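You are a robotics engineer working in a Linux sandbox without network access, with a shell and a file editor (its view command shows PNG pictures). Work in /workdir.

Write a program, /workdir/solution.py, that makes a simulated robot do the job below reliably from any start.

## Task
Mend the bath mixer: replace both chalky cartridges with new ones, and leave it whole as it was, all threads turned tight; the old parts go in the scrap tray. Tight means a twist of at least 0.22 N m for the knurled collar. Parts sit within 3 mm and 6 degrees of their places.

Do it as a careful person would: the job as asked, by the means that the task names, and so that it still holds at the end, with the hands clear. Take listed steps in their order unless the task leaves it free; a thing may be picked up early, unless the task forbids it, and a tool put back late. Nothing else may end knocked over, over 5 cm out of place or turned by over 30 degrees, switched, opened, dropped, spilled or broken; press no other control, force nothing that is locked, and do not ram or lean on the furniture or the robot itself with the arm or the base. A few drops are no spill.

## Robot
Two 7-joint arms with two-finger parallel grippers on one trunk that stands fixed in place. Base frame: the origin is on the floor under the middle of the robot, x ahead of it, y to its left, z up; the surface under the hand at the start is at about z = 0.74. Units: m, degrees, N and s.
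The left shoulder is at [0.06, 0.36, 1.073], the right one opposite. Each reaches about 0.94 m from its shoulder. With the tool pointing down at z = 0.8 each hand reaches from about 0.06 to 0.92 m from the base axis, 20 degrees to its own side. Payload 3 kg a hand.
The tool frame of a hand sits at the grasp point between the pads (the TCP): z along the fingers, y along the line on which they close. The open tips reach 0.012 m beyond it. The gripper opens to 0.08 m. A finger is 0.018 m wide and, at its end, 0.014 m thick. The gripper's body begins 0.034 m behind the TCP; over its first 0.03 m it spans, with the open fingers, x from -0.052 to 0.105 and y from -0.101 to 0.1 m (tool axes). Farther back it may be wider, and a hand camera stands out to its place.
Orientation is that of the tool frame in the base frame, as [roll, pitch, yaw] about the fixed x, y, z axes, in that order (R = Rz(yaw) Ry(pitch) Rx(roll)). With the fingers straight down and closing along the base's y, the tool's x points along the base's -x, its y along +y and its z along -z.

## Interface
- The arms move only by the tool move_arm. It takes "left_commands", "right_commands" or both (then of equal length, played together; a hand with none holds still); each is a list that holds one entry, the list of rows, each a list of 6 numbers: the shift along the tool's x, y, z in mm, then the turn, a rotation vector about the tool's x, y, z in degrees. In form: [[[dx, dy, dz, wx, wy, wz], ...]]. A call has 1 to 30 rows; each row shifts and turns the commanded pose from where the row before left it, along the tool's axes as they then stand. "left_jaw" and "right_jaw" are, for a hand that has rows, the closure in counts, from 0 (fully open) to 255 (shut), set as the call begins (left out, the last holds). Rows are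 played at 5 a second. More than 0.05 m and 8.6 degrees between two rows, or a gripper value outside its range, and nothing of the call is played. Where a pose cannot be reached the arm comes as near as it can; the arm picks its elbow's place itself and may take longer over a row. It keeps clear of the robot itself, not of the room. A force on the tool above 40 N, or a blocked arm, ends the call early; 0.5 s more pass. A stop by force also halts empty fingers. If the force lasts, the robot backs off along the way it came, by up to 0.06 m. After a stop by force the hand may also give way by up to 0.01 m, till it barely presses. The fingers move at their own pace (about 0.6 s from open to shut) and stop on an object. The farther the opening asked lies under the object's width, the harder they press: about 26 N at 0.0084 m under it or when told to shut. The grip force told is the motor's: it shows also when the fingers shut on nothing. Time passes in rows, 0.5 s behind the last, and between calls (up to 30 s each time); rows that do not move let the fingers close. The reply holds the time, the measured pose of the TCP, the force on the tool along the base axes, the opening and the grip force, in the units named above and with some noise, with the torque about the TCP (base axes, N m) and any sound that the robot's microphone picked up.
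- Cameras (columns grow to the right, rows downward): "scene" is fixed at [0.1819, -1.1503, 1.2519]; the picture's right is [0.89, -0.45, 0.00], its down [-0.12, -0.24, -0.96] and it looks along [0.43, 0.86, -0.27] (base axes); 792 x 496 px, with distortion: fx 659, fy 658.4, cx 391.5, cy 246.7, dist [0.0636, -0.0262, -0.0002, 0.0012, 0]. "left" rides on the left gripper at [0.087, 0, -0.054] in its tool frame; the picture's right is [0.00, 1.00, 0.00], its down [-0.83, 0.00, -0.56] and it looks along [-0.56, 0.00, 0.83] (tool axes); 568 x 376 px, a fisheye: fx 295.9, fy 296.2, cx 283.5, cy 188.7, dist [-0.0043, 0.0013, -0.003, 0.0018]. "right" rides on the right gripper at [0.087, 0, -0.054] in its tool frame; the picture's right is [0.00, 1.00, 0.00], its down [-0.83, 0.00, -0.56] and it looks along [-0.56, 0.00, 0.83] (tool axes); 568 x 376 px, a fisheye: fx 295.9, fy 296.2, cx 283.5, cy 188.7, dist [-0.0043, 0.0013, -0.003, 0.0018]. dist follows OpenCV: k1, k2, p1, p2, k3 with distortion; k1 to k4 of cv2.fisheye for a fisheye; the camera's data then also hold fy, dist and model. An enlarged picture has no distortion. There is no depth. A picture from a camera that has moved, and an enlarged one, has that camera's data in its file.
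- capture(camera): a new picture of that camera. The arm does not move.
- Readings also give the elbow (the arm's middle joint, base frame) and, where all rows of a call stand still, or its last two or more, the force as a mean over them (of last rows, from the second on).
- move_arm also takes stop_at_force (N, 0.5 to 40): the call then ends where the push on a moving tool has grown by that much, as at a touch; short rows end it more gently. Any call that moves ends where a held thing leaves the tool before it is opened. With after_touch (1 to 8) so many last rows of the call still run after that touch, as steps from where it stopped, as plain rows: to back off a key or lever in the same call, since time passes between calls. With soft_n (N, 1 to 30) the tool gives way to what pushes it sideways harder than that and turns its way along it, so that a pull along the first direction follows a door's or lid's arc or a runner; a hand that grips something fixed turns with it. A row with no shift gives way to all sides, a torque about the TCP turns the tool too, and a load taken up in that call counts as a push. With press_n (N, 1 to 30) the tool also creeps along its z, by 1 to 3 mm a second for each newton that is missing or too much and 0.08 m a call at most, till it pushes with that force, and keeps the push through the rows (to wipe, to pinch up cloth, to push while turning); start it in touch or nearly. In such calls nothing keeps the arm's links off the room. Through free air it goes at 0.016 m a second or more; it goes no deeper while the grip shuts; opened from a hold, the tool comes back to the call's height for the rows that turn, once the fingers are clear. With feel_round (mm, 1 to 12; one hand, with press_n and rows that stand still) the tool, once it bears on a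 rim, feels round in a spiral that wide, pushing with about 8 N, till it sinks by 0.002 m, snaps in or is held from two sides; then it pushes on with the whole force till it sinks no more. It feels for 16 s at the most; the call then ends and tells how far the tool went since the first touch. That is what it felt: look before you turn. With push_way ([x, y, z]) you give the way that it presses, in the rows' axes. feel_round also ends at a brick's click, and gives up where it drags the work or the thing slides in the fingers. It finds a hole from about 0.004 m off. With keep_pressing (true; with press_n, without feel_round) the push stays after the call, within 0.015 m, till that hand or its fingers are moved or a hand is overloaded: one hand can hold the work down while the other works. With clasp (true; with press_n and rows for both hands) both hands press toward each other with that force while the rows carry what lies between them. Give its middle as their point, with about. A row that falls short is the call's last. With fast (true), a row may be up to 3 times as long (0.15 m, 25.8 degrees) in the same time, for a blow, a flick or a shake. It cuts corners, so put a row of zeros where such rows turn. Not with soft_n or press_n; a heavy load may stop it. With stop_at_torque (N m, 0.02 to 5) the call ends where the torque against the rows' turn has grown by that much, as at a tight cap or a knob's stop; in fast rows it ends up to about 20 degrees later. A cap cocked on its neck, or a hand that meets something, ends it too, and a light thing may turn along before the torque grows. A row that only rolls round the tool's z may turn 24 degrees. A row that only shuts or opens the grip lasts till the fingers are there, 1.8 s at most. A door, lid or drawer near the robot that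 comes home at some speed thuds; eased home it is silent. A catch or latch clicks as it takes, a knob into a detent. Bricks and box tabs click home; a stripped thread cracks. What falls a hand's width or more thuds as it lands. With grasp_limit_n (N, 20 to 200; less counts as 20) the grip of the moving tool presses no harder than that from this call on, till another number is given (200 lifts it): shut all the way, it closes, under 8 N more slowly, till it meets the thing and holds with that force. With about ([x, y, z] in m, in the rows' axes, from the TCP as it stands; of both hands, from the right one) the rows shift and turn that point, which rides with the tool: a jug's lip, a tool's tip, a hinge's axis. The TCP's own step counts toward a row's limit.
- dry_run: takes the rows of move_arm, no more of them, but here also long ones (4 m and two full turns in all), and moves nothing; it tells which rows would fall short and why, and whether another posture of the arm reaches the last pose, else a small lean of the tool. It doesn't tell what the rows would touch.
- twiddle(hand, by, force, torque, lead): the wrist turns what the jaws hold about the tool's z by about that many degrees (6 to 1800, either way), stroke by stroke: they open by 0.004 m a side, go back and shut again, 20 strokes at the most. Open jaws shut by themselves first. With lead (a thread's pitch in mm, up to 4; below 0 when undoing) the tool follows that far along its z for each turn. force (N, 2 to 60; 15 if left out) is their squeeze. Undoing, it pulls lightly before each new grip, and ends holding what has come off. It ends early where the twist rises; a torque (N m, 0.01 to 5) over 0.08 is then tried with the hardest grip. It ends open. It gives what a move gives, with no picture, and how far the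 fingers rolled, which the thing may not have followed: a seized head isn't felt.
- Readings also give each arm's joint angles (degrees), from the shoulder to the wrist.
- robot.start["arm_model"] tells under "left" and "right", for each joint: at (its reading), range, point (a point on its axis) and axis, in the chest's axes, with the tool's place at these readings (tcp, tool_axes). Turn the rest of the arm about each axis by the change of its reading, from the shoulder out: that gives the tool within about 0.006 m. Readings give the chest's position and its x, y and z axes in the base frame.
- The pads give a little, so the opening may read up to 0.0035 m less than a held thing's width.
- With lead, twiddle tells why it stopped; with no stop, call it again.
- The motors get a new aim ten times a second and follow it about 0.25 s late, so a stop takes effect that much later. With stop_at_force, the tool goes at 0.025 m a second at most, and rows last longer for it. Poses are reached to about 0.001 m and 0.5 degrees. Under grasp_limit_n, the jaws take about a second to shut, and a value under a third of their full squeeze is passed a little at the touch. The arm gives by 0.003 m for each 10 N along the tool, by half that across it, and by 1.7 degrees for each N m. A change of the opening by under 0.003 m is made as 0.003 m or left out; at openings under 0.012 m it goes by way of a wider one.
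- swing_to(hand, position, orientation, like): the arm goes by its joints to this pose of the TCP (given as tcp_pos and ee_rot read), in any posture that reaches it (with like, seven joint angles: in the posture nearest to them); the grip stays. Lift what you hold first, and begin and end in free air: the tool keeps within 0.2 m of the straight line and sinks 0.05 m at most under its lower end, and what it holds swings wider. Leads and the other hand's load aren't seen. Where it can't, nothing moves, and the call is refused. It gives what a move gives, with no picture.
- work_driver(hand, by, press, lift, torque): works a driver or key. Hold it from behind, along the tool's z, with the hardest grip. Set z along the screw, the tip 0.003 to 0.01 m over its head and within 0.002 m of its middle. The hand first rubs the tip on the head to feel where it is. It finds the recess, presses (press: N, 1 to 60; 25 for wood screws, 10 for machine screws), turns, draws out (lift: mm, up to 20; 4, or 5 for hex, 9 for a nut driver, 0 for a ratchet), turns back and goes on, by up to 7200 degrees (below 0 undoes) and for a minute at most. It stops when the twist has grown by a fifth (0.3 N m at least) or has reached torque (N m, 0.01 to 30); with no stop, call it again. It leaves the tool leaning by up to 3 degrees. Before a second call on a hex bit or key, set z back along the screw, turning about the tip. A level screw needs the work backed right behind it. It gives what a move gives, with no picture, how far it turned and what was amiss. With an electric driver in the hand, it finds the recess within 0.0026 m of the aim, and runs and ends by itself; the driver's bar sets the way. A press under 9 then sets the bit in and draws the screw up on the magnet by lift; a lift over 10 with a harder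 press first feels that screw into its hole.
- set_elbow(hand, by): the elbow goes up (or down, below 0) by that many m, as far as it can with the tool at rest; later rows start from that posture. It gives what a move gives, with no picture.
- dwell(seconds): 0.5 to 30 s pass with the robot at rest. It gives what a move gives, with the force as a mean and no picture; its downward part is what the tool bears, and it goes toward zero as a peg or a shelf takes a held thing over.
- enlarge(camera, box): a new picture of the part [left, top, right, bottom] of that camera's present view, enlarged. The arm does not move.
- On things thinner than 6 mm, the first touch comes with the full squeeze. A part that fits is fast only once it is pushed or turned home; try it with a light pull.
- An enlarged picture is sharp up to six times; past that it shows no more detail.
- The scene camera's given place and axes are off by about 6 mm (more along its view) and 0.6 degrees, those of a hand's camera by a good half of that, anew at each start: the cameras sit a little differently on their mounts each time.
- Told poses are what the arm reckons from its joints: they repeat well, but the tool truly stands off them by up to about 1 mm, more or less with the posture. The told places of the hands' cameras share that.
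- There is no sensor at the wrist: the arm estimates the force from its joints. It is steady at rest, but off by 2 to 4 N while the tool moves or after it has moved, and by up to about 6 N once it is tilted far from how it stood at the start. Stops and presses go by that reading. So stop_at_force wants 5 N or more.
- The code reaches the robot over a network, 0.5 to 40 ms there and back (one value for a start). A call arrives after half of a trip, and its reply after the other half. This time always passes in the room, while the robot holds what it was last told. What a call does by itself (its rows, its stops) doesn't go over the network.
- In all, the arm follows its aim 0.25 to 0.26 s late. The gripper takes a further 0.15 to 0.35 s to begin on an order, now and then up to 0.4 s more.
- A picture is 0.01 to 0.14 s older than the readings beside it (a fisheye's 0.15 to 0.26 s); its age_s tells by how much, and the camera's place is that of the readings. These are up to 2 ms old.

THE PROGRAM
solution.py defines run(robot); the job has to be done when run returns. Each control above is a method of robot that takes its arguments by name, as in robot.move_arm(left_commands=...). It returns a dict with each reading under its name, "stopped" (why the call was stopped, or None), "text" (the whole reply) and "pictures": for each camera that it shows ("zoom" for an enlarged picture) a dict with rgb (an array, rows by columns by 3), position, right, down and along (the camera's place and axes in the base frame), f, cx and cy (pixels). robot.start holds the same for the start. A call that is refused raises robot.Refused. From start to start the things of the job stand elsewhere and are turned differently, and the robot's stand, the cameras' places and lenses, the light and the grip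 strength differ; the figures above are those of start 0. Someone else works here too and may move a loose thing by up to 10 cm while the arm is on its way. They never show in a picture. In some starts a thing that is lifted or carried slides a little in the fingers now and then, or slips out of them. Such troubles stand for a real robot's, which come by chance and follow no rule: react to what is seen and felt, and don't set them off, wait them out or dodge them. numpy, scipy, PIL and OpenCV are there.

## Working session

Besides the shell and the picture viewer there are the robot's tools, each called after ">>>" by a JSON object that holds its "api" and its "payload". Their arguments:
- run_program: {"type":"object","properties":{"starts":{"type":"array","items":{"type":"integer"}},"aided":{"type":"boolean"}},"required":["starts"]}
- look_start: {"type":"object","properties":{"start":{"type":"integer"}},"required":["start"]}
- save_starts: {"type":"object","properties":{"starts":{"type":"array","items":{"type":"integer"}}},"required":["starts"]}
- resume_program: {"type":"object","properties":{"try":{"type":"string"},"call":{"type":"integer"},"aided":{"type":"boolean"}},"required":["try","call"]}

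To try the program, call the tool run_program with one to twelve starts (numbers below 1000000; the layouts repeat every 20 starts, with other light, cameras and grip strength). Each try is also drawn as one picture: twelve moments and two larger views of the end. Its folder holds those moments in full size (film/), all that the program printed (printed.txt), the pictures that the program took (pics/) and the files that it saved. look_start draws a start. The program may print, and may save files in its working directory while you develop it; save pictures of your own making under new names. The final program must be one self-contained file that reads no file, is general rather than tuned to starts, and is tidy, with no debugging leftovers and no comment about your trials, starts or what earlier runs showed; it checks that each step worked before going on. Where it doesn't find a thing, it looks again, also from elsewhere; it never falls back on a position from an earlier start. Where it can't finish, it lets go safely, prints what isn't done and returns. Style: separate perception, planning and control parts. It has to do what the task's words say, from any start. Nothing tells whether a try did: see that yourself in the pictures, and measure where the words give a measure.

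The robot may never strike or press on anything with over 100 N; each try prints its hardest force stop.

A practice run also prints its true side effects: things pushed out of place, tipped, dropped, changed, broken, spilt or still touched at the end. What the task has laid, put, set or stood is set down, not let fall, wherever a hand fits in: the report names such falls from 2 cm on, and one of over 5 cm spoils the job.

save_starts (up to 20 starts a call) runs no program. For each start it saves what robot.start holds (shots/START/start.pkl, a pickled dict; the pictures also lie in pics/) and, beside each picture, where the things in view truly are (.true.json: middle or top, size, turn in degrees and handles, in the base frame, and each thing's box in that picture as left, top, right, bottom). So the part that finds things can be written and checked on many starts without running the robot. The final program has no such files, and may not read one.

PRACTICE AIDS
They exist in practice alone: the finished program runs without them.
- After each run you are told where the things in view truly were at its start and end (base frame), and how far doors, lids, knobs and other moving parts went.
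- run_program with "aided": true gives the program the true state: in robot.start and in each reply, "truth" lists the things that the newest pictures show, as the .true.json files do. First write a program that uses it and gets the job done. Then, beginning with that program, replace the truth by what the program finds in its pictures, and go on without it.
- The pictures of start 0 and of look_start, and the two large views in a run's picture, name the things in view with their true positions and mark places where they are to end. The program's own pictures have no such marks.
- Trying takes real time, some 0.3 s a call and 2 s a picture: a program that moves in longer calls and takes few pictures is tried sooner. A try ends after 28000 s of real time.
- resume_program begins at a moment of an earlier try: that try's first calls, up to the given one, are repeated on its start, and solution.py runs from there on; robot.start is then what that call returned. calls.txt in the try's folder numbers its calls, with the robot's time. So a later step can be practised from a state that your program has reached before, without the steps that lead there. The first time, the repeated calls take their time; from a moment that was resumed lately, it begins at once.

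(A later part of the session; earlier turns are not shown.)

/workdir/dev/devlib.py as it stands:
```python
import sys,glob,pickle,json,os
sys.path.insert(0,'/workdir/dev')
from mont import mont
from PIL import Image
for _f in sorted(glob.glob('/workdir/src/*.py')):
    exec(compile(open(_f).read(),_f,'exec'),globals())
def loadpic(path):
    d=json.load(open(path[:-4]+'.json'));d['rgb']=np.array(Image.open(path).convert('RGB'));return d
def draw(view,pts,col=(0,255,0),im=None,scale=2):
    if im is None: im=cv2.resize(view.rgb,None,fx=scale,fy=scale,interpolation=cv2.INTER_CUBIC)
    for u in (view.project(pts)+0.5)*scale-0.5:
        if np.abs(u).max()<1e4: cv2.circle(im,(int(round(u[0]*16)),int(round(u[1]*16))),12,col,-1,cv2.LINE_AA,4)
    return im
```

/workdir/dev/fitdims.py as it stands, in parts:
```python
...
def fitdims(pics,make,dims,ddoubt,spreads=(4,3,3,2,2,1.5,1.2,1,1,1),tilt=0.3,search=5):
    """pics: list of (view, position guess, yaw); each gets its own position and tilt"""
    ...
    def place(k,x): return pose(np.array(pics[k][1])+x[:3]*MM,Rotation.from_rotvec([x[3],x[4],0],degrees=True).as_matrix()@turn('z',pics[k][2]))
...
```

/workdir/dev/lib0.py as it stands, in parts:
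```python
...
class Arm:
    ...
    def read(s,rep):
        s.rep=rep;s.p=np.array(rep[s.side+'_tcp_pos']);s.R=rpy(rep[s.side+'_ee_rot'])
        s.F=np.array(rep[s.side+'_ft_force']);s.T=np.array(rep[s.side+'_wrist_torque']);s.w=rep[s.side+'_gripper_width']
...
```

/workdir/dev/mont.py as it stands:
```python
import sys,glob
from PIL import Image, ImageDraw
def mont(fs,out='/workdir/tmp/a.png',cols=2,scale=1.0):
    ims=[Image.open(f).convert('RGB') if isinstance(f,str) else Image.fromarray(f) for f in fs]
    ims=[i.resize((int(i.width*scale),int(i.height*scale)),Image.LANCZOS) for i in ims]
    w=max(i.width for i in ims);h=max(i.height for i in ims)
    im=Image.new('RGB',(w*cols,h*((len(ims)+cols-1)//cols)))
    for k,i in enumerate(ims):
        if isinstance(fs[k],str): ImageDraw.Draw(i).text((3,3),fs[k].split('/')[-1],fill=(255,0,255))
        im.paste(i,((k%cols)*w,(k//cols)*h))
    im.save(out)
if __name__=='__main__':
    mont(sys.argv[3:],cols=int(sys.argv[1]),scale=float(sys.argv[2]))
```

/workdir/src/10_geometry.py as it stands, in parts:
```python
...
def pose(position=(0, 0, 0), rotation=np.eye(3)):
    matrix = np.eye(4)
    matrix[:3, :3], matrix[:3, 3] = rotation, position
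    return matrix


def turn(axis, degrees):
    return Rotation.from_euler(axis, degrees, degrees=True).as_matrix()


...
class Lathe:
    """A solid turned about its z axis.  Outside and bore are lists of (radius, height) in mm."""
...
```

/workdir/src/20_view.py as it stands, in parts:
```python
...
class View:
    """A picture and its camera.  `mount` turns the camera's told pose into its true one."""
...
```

View /workdir/tmp/a.png

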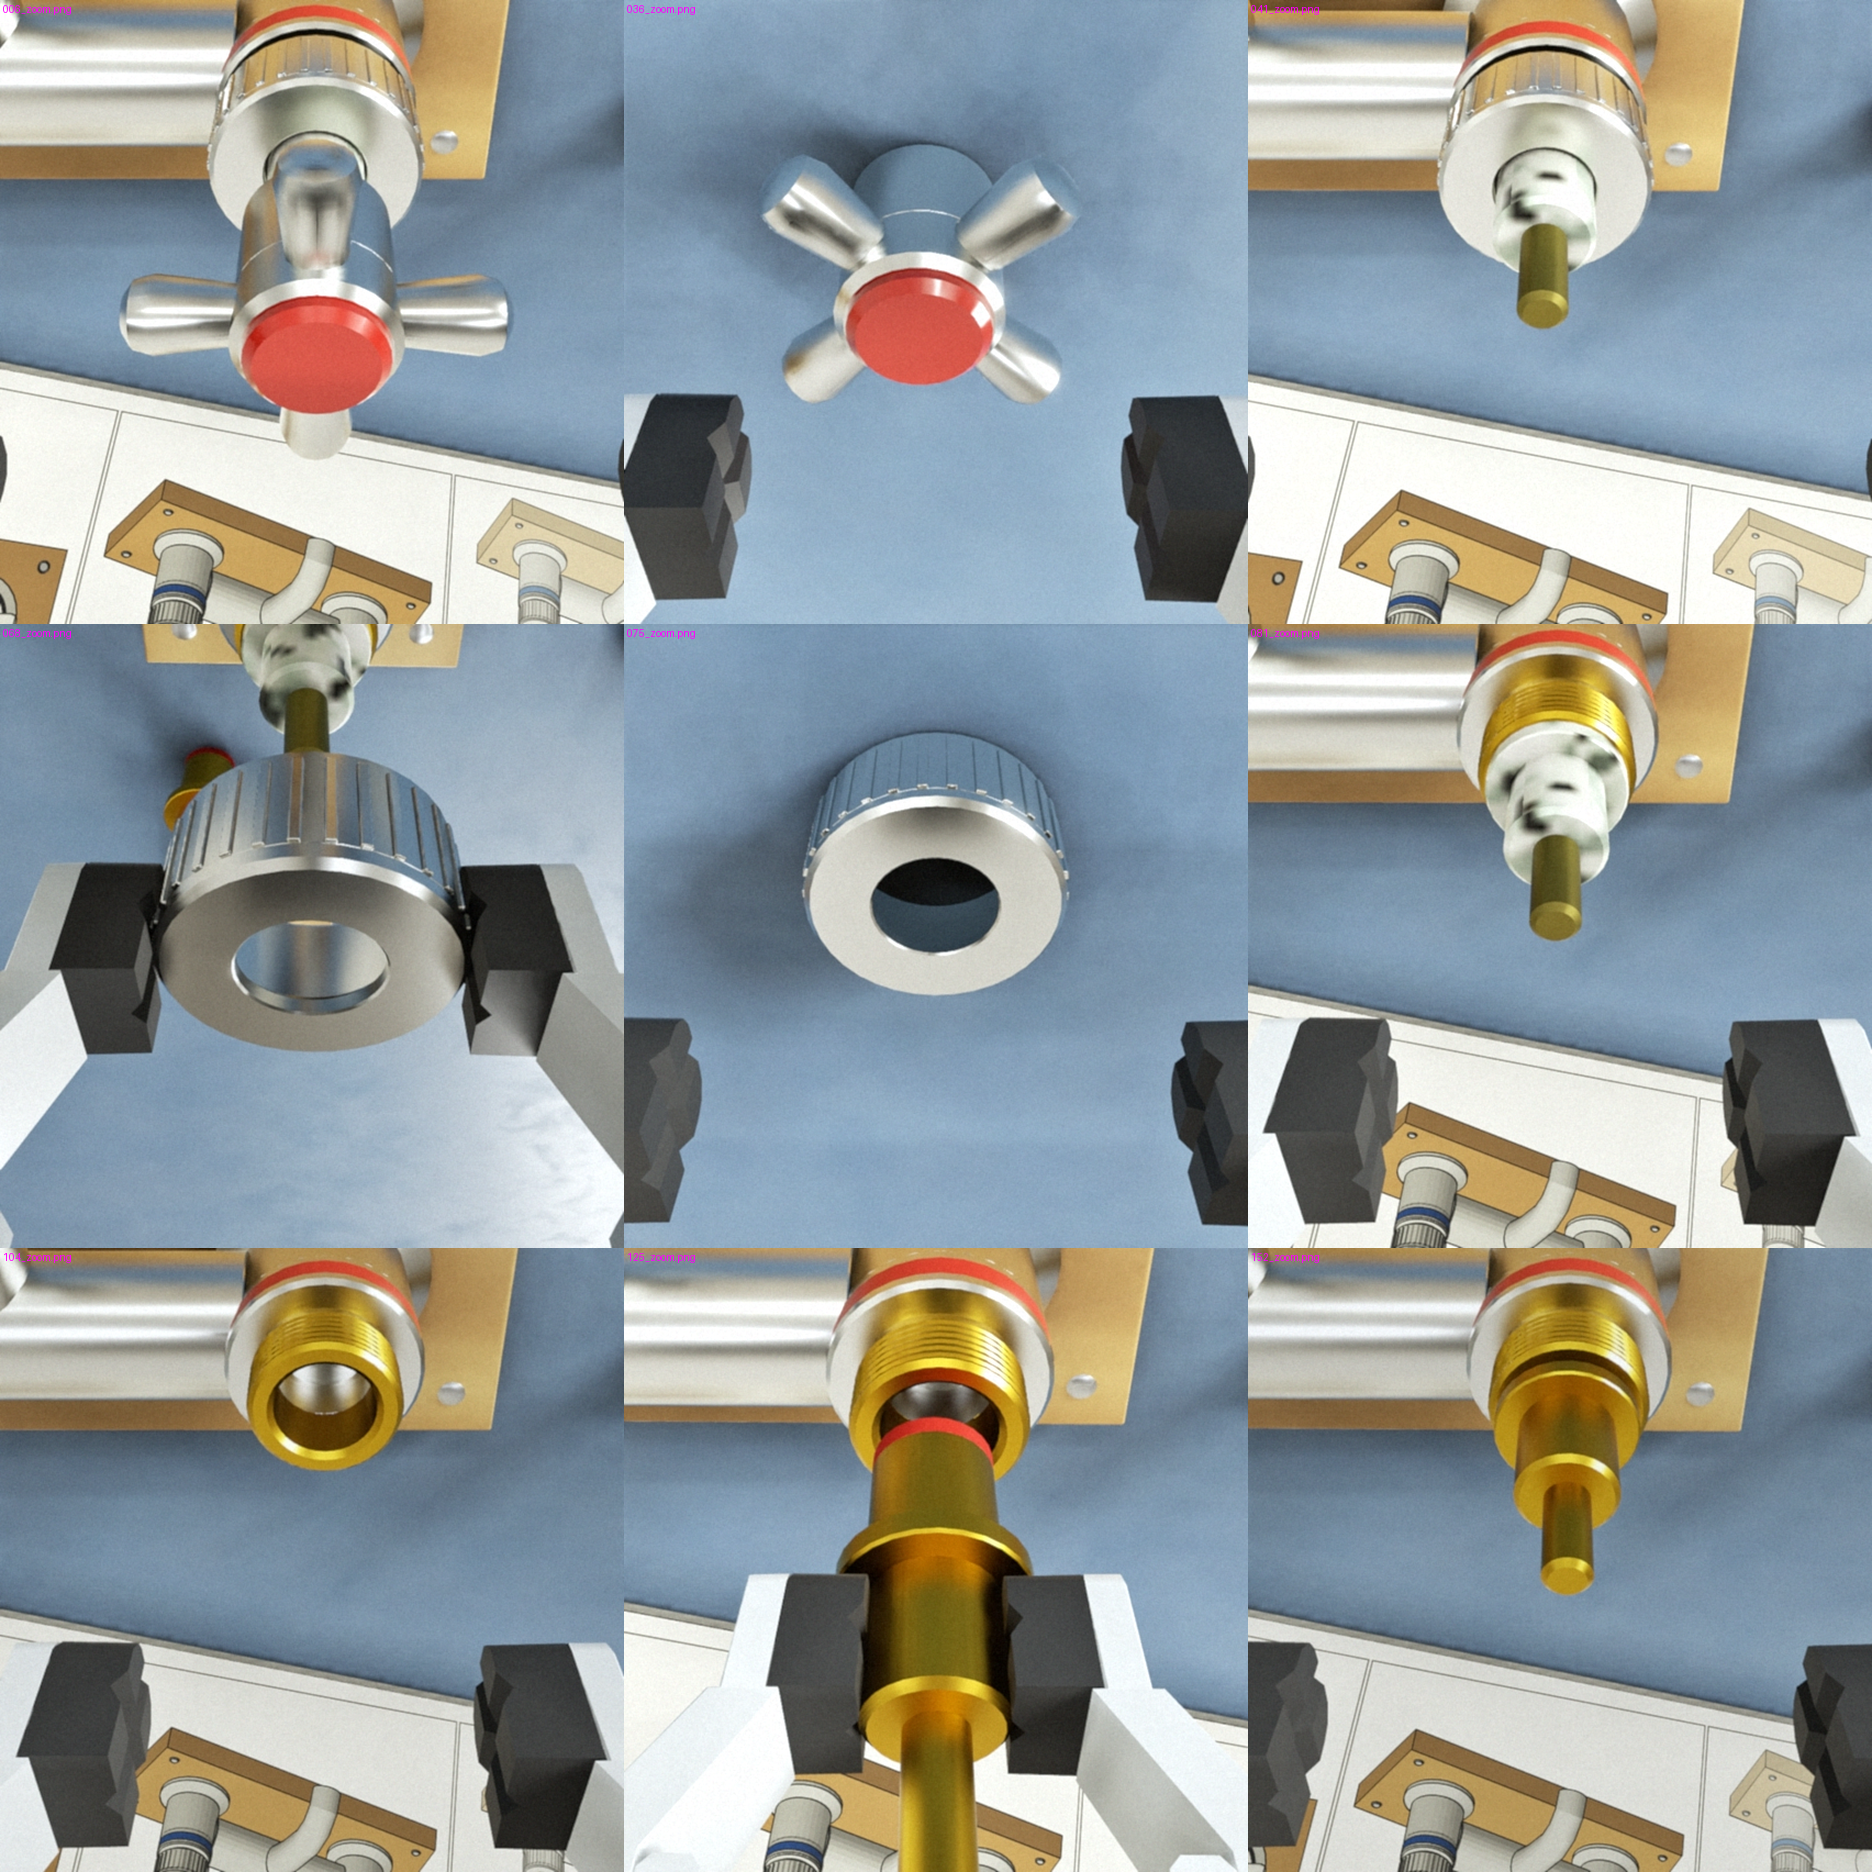

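```bash
cd /workdir && cat > /tmp/f1.py <<'E'
import sys;sys.path.insert(0,'/workdir/dev')
from fitdims import *
def V(p): return View(loadpic('/workdir/runs/'+p+'.png'))
for p in ['002_start2/pics/005_zoom','002_start2/pics/007_zoom','005_start3/pics/068_zoom','005_start3/pics/075_zoom','006_start3/pics/163_zoom','006_start3/pics/166_zoom','005_start3/pics/104_zoom','005_start3/pics/107_zoom']:
    v=V(p);print(p,v.eye.round(4),v.place[:3,2].round(3),v.focal.round(0),v.size)
print(open('/workdir/shots/2/pics/000_scene.true.json').read()[:1500])
E
python3 /tmp/f1.py; python3 dev/mont.py 2 1.2 runs/002_start2/pics/00{5,6,7}_zoom.png runs/006_start3/pics/166_zoom.png
```

```text
002_start2/pics/005_zoom [0.3022 0.6216 1.2893] [ 0.478 -0.759 -0.442] [2532. 2532.] [792 498]
002_start2/pics/007_zoom [0.3022 0.6216 1.2893] [ 0.478 -0.759 -0.442] [3456. 3456.] [792 498]
005_start3/pics/068_zoom [ 0.6827 -0.0415  0.9579] [-0.023  0.549 -0.836] [689. 689.] [568 568]
005_start3/pics/075_zoom [0.3832 0.2499 0.8529] [ 0.564 -0.    -0.825] [741. 741.] [568 568]
006_start3/pics/163_zoom [0.5933 0.0462 0.9437] [ 0.559 -0.004 -0.829] [721. 721.] [568 568]
006_start3/pics/166_zoom [0.5941 0.0466 0.9023] [ 0.565 -0.005 -0.825] [721. 721.] [568 568]
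005_start3/pics/104_zoom [0.5924 0.0455 0.9531] [ 0.564 -0.004 -0.826] [741. 741.] [568 568]
005_start3/pics/107_zoom [0.6524 0.0457 0.9126] [ 0.562 -0.    -0.827] [753. 753.] [568 568]
{"time_s": 0.0, "things": [{"name": "brass cartridge", "centre": [0.619, 0.128, 0.772], "size": [0.027, 0.027, 0.064], "yaw": 16.0, "tilt": 0, "foot_top_z": [0.74, 0.804], "box": [385, 403, 409, 455]}, {"name": "hot tap handle", "centre": [0.78, 0.095, 0.863], "size": [0.057, 0.057, 0.033], "yaw": -90.0, "tilt": 0, "foot_top_z": [0.846, 0.879], "box": [279, 290, 319, 324]}, {"name": "brass cartridge", "centre": [0.736, 0.2, 0.772], "size": [0.027, 0.027, 0.064], "yaw": -11.0, "tilt": 0, "foot_top_z": [0.74, 0.804], "box": [264, 403, 289, 455]}, {"name": "cold tap handle", "centre": [0.78, -0.055, 0.863], "size": [0.057, 0.057, 0.033], "yaw": -90.0, "tilt": 0, "foot_top_z": [0.846, 0.879], "box": [350, 245, 386, 274]}, {"name": "knurled collar", "centre": [0.78, 0.095, 0.821], "size": [0.04, 0.04, 0.019], "yaw": -90.0, "tilt": 0, "foot_top_z": [0.812, 0.831], "box": [285, 321, 319, 351]}, {"name": "knurled collar", "centre": [0.78, -0.055, 0.821], "size": [0.04, 0.04, 0.019], "yaw": -90.0, "tilt": 0, "foot_top_z": [0.812, 0.831], "box": [354, 274, 384, 298]}, {"name": "chalky cartridge", "centre": [0.78, 0.095, 0.832], "size": [0.027, 0.027, 0.064], "yaw": -90.0, "tilt": 0, "foot_top_z": [0.8, 0.864], "box": [294, 321, 309, 333]}, {"name": "chalky cartridge", "centre": [0.78, -0.055, 0.832], "size": [0.027, 0.027, 0.064], "yaw": -90.0, "tilt": 0, "foot_top_z": [0.8, 0.864], "box": [362, 272, 376, 283]}, {"name": "scrap tray", "top": [0.636, -0.25, 0.744], "size": [0.108, 0.118
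```

View /workdir/tmp/a.png

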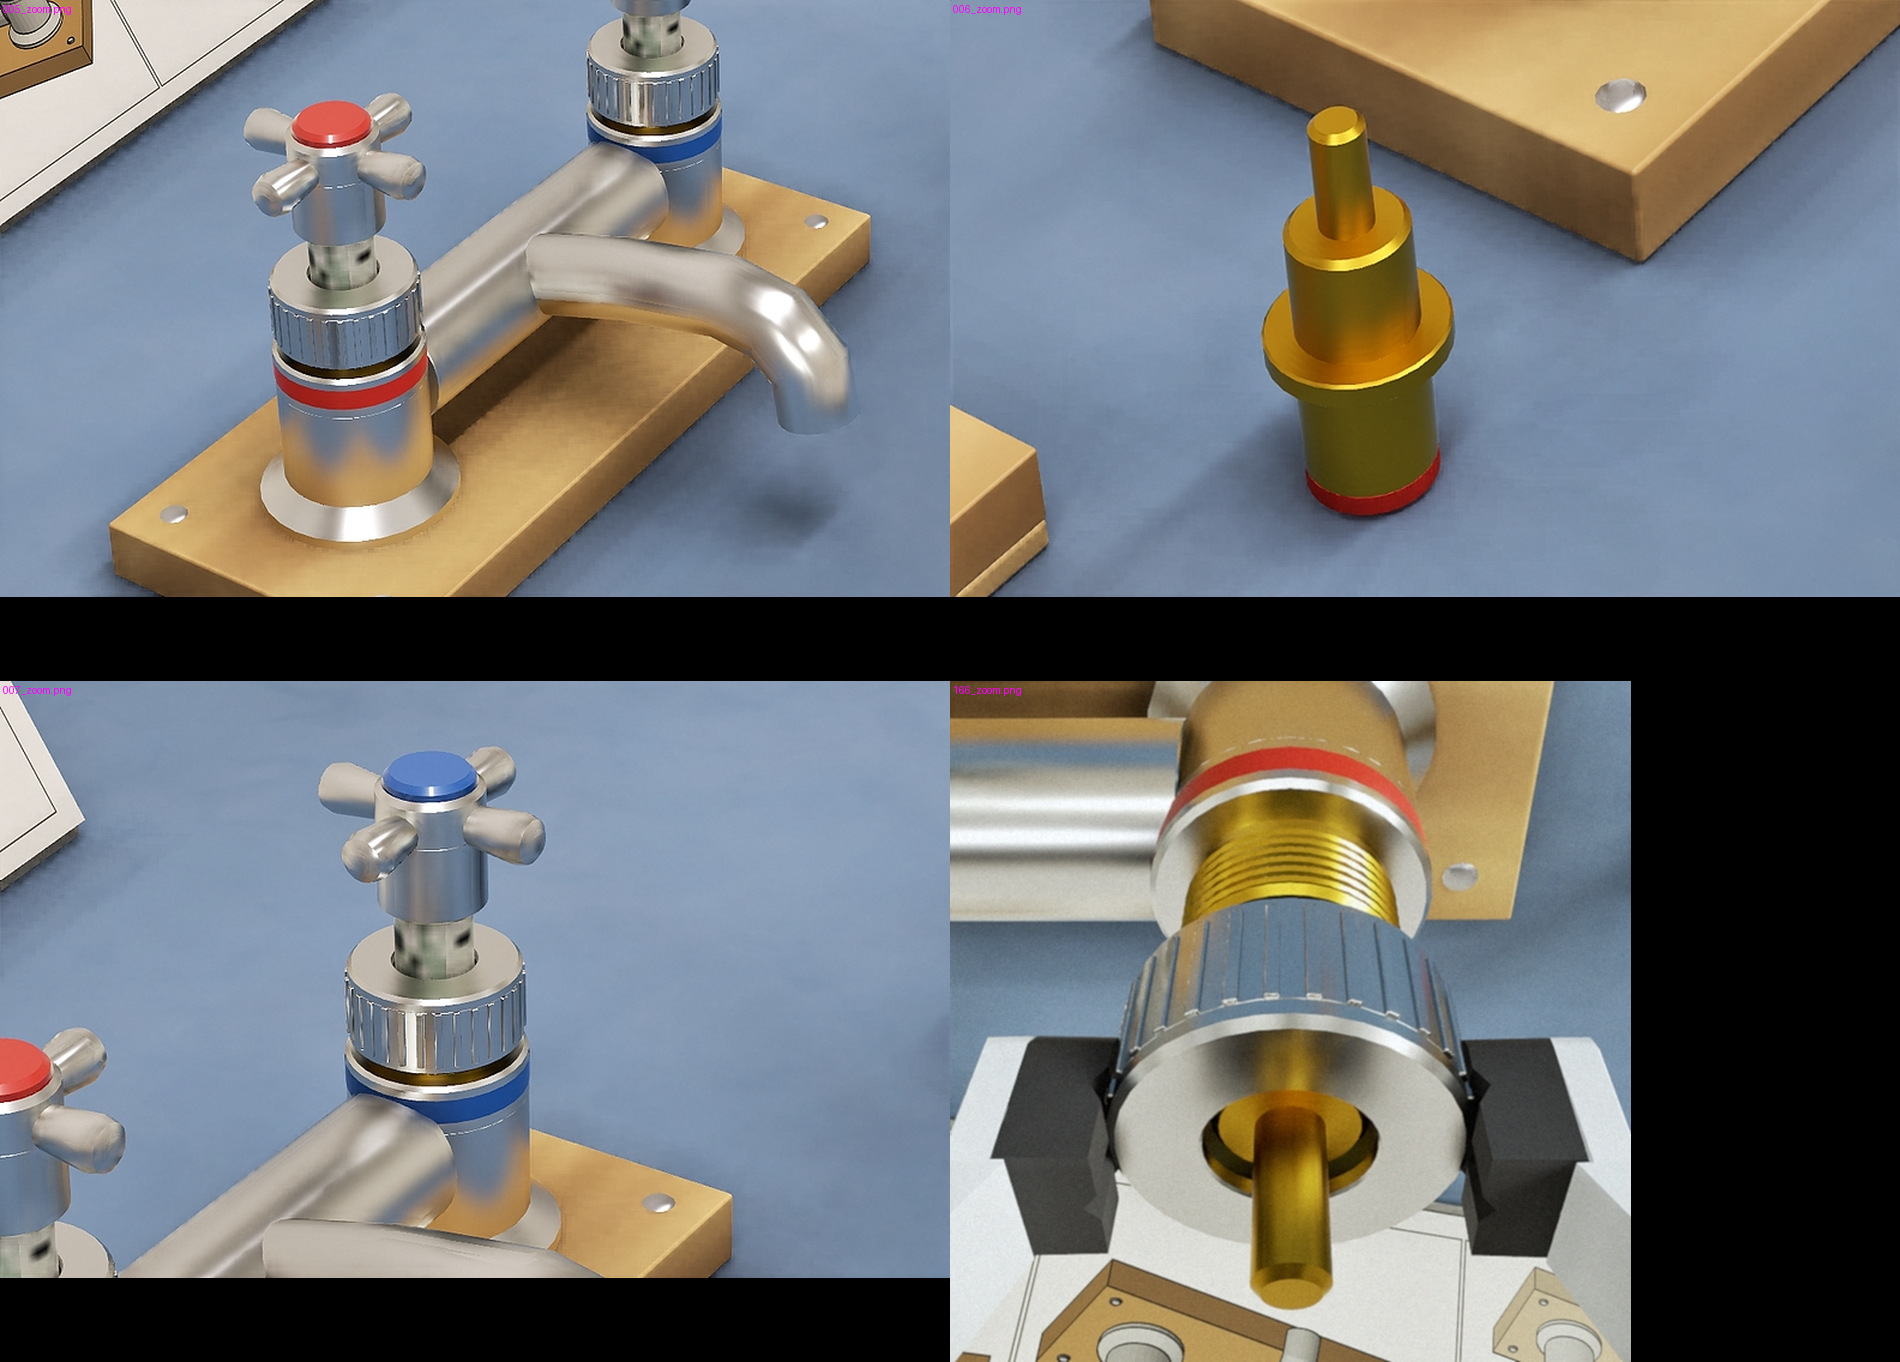

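```bash
cd /workdir && cat > /tmp/f2.py <<'E'
import sys;sys.path.insert(0,'/workdir/dev')
from fitdims import *
def V(p): return View(loadpic('/workdir/runs/'+p+'.png'))
def at(h): return pose([0,0,h*MM])
def collar(d,h=0): 
    return [Lathe([(d['cr'],0),(d['cr'],19-d['cc']),(d['cr']-d['cc'],19)],[(15,0),(15,d['cl']),(d['hr'],d['cl']),(d['hr'],19-d['hc']),(d['hr']+d['hc'],19)],at(h),rims=[(d['cr'],0),(d['cr'],19-d['cc']),(d['cr']-d['cc'],19),(d['hr']+d['hc'],19)])]
def handle(d,h=0):
    s=[Lathe([(d['ur'],0),(d['ur'],d['uh']-d['uc']),(d['ur']-d['uc'],d['uh'])],place=at(h)),
       Lathe([(d['pr'],d['uh']),(d['pr'],d['ph']),(d['pt'],33)],place=at(h),rims=[(d['pr'],d['uh']),(d['pt'],33)])]
    for a in range(4):
        s.append(Lathe([(d['a0'],11),(d['a1'],d['al']),(d['a2'],28.5)],place=at(h)@pose([0,0,d['ah']*MM],turn('z',90*a)@turn('y',90)),rims=[(d['a2'],28.5)]))
    return s
def cart(d,h=0):
    return [Lathe([(d['sr'],0),(d['sr'],d['sh']),(d['lr'],d['sh']),(d['lr'],24),(13.5,24),(13.5,d['fh']-0.6),(12.9,d['fh']),(d['br'],d['fh']),(d['br'],d['bh']-1),(d['br']-1,d['bh']),(d['tr'],d['bh']),(d['tr'],63),(d['tr']-1,64)],place=at(h),
       rims=[(d['sr'],0),(d['sr'],d['sh']),(13.5,24),(13.5,d['fh']-0.6),(d['br'],d['fh']),(d['br'],d['bh']-1),(d['br']-1,d['bh']),(d['tr'],d['bh']),(d['tr'],63),(d['tr']-1,64)])]
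def tap(d):
    return [Lathe([(d['f0'],d['bt']),(d['f1'],d['ft']),(d['R'],d['ft']),(d['R'],d['b0']),(d['Rb'],d['b0']),(d['Rb'],d['b1']),(d['R'],d['b1']),(d['R'],d['pt2']-1),(d['R']-1,d['pt2']),(d['nr'],d['pt2']),(d['nr'],84-d['nc']),(d['nr']-d['nc'],84)],[(d['ir'],60),(d['ir'],84-d['ic']),(d['ir']+d['ic'],84)],
       rims=[(d['f0'],d['bt']),(d['R'],d['ft']),(d['Rb'],d['b0']),(d['Rb'],d['b1']),(d['R']-1,d['pt2']),(d['nr'],84-d['nc']),(d['nr']-d['nc'],84),(d['ir'],84-d['ic']),(d['ir']+d['ic'],84)]),
       Lathe([(14,15),(14,135)],place=pose([0,0,d['bh2']*MM],turn('y',90)),rims=[])]
dims=dict(cr=19.5,cc=1.2,cl=16.5,hr=9.4,hc=0.5,ur=12,uh=30,uc=1.2,pr=10,ph=32,pt=8.7,a0=4,a1=5.5,al=25.5,a2=3,ah=23,
 sr=9.9,sh=3,lr=9.6,fh=28,br=9,bh=46,tr=4,f0=26.5,bt=14,f1=20,ft=19,R=19.5,b0=60,b1=66,Rb=19.8,pt2=68.5,nr=14.7,nc=1,ir=10,ic=1.2,bh2=48)
def make(d,k):
    kind=P[k][3];s=[]
    if kind=='collar': return collar(d)
    if kind=='handle': return handle(d)
    if kind=='cart': return cart(d)
    s=tap(d)
    if 'C' in kind: s=s[:1]+s[2:]
    if 'k' in kind: s+=cart(d,60)
    if 'c' in kind: s+=collar(d,71.6)
    if 'h' in kind: s+=handle(d,106)
    return s
P=[('002_start2/pics/007_zoom',(0.78,-0.055,0.74),90,'kch'),('002_start2/pics/005_zoom',(0.78,0.095,0.74),-90,'kch'),('002_start2/pics/006_zoom',(0.736,0.2,0.74),0,'cart'),
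('003_start3/pics/006_zoom',(0.68,0.045,0.74),-90,'kch'),('004_start3/pics/036_zoom',(0.48,0.148,0.74),45,'handle'),('004_start3/pics/041_zoom',(0.68,0.045,0.74),-90,'kc'),
('005_start3/pics/075_zoom',(0.47,0.25,0.74),0,'collar'),('005_start3/pics/081_zoom',(0.68,0.045,0.74),-90,'k'),('005_start3/pics/104_zoom',(0.68,0.045,0.74),-90,''),('005_start3/pics/107_zoom',(0.68,0.045,0.74),-90,''),
('006_start3/pics/114_zoom',(0.559,0.096,0.74),0,'cart'),('006_start3/pics/152_zoom',(0.68,0.045,0.74),-90,'k')]
pics=[(V(p[0]),p[1],p[2]) for p in P]
ims=fitdims(pics,make,dims,dict(bt=3,ft=3,bh2=3,f0=2,hc=.2,cc=.3,uc=.3,nc=.3,ic=.3,sh=.3,cl=.1),search=12)
mont(ims[:6],cols=2,scale=0.8);mont(ims[6:],out='/workdir/tmp/b.png',cols=3,scale=0.75)
E
time python3 /tmp/f2.py
```

```text
{'cr': 20.05, 'cc': 1.03, 'cl': 16.5, 'hr': 9.38, 'hc': 0.5, 'ur': 12.52, 'uh': 29.95, 'uc': 1.54, 'pr': 10.97, 'ph': 32.0, 'pt': 8.97, 'a0': 4.53, 'a1': 6.19, 'al': 26.34, 'a2': 3.39, 'ah': 21.89, 'sr': 9.48, 'sh': 3.44, 'lr': 9.42, 'fh': 27.78, 'br': 9.0, 'bh': 45.84, 'tr': 3.98, 'f0': 28.47, 'bt': 17.2, 'f1': 20.0, 'ft': 22.81, 'R': 20.99, 'b0': 59.25, 'b1': 67.45, 'Rb': 21.08, 'pt2': 68.61, 'nr': 15.12, 'nc': 1.11, 'ir': 10.17, 'ic': 1.25, 'bh2': 48.05}
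[[-9.140e+00 -7.390e+00 -1.300e+00 -2.700e-01  2.900e-01]
 [-9.240e+00 -5.940e+00 -8.000e-01 -6.100e-01  2.000e-02]
 [-1.027e+01 -5.000e+00 -1.220e+00 -4.000e-01  1.900e-01]
 [ 1.310e+00  6.100e-01 -3.450e+00  8.000e-02 -5.100e-01]
 [-1.330e+00 -3.500e-01 -1.680e+00  1.600e-01  0.000e+00]
 [ 1.240e+00 -5.100e-01 -2.420e+00  7.000e-02 -2.800e-01]
 [-3.150e+00  5.000e-02  7.200e-01  2.500e-01 -6.000e-02]
 [-4.300e-01  9.800e-01 -1.700e+00  2.500e-01 -2.300e-01]
 [-3.600e-01  2.990e+00 -2.840e+00  1.500e-01 -1.000e-02]
 [ 1.910e+00 -3.800e-01 -3.830e+00 -3.000e-02 -1.500e-01]
 [ 2.000e-02 -1.350e+00 -3.110e+00  3.000e-02 -3.600e-01]
 [-6.300e-01  6.900e-01  1.380e+00  6.000e-02 -1.800e-01]] [0.65, 0.64, 0.82, 0.66, 0.44, 0.66, 0.78, 0.65, 0.68, 0.75, 0.8, 0.44]
real	0m19.755s
user	0m19.538s
sys	0m1.395s
```

View /workdir/tmp/a.png

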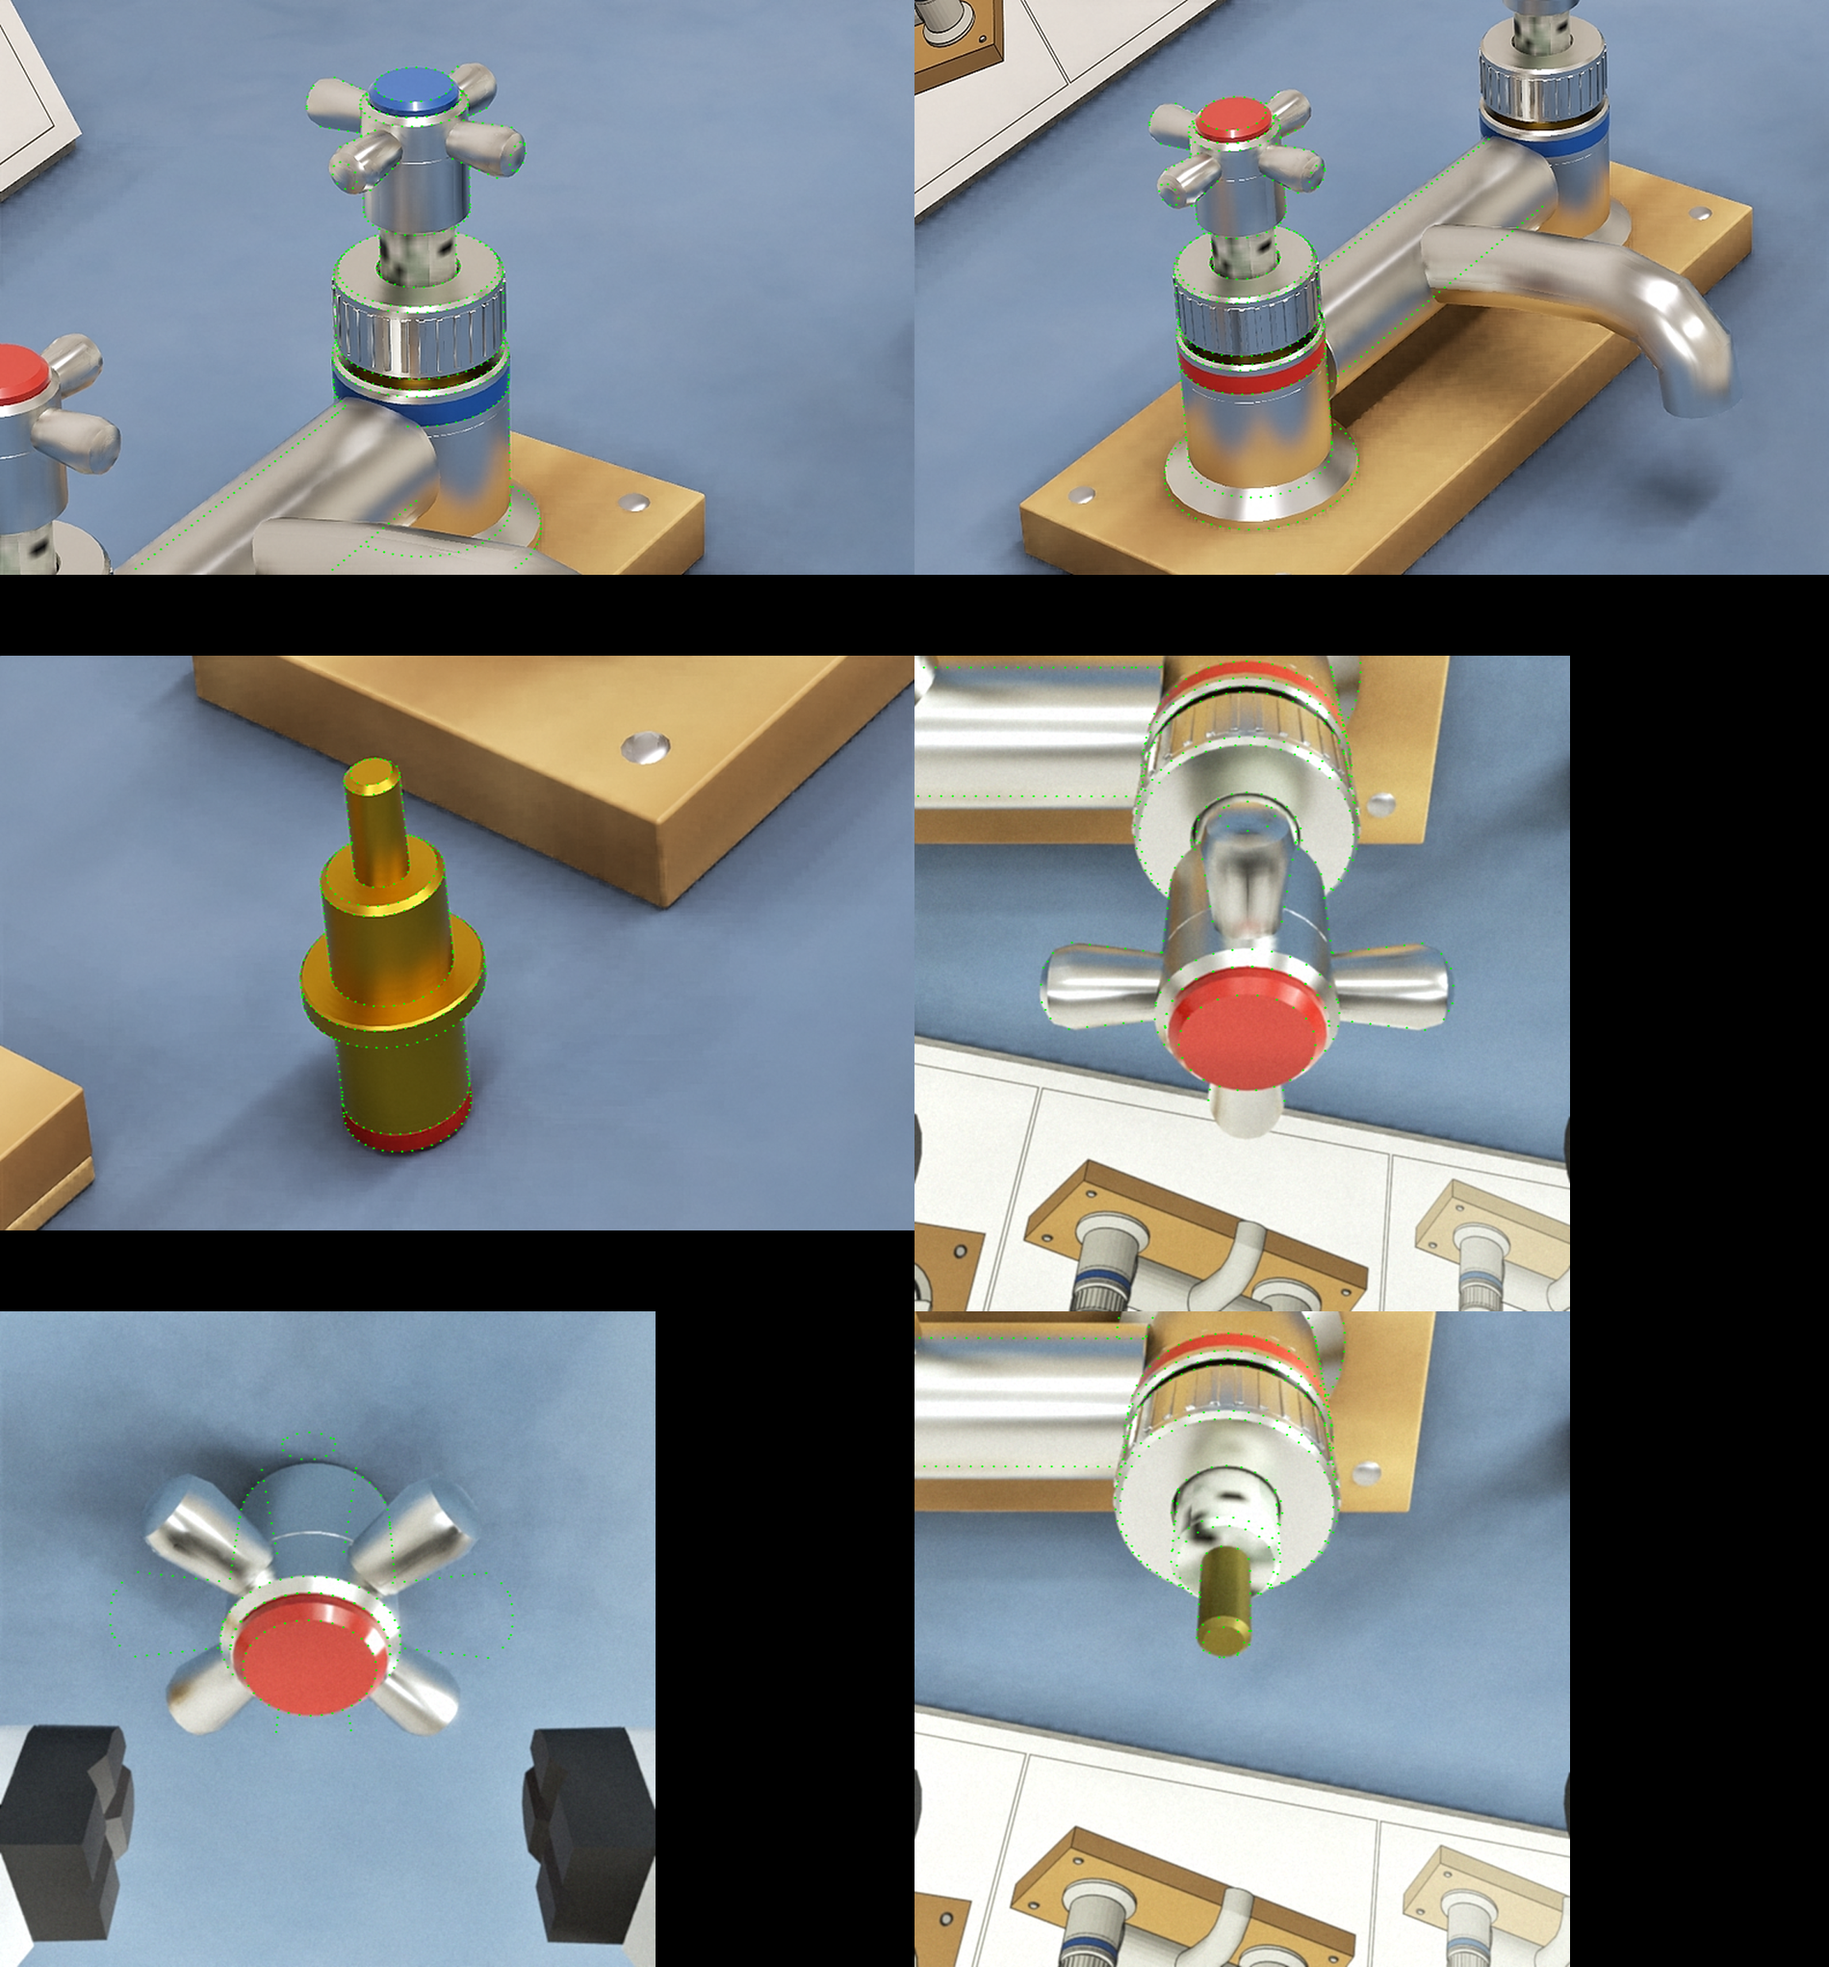

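```bash
cd /workdir && sed -i "s/(0.48,0.148,0.74),45,/(0.48,0.148,0.74),0,/; s/Lathe(\[(14,15),(14,135)\]/Lathe([(d['B'],15),(d['B'],135)]/" /tmp/f2.py && python3 - <<'E'
s=open('/tmp/f2.py').read()
import re
a=s.index('dims=dict(');b=s.index('def make')
s=s[:a]+"dims=dict(B=17,cr=20,cc=1.0,cl=16.5,hr=9.4,hc=0.5,ur=12.5,uh=30,uc=1.5,pr=11,ph=32,pt=9,a0=4.5,a1=6.2,al=26.3,a2=3.4,ah=22,sr=9.6,sh=3.2,lr=9.5,fh=28,br=9,bh=46,tr=4,f0=28,bt=20,f1=22,ft=25,R=21,b0=59.5,b1=65.5,Rb=21.2,pt2=68.5,nr=15,nc=1,ir=10,ic=1.2,bh2=48)\n"+s[b:]
open('/tmp/f2.py','w').write(s)
E
python3 /tmp/f2.py; python3 - <<'E'
import sys;sys.path.insert(0,'/workdir/dev')
from mont import mont
from PIL import Image
a=Image.open('/workdir/tmp/a.png');b=Image.open('/workdir/tmp/b.png')
im=Image.new('RGB',(1900,1900));im.paste(a.crop((0,0,1900,600)),(0,0));im.paste(b,(0,600));im.save('/workdir/tmp/a.png')
E
```

```text
{'B': 17.03, 'cr': 20.13, 'cc': 1.04, 'cl': 16.5, 'hr': 9.42, 'hc': 0.5, 'ur': 12.54, 'uh': 29.92, 'uc': 1.56, 'pr': 10.98, 'ph': 32.0, 'pt': 8.99, 'a0': 4.47, 'a1': 6.25, 'al': 26.45, 'a2': 3.58, 'ah': 21.83, 'sr': 9.47, 'sh': 3.49, 'lr': 9.42, 'fh': 27.81, 'br': 9.01, 'bh': 45.85, 'tr': 3.98, 'f0': 28.22, 'bt': 20.06, 'f1': 22.0, 'ft': 26.15, 'R': 21.1, 'b0': 59.25, 'b1': 65.27, 'Rb': 21.2, 'pt2': 68.66, 'nr': 15.17, 'nc': 1.08, 'ir': 10.21, 'ic': 1.25, 'bh2': 46.92}
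[[ -8.51  -8.25  -2.11  -0.06   0.42]
 [ -8.24  -7.13  -2.48  -0.2    0.39]
 [-10.2   -5.08  -1.35  -0.37   0.22]
 [  1.52   0.52  -3.59   0.04  -0.53]
 [ -1.21  -0.11  -1.86   0.36   0.04]
 [  1.62  -0.59  -2.67   0.03  -0.38]
 [ -2.88   0.06   0.4    0.25  -0.03]
 [ -0.14   0.88  -2.07   0.2   -0.25]
 [  0.16   2.88  -3.32   0.07  -0.15]
 [  2.02  -0.41  -4.26  -0.05  -0.14]
 [  0.03  -1.35  -3.17   0.04  -0.32]
 [ -2.14   1.22  -0.57   0.31   0.08]] [0.74, 0.78, 0.83, 0.71, 0.65, 0.73, 0.78, 0.69, 0.75, 0.77, 0.8, 0.55]
```

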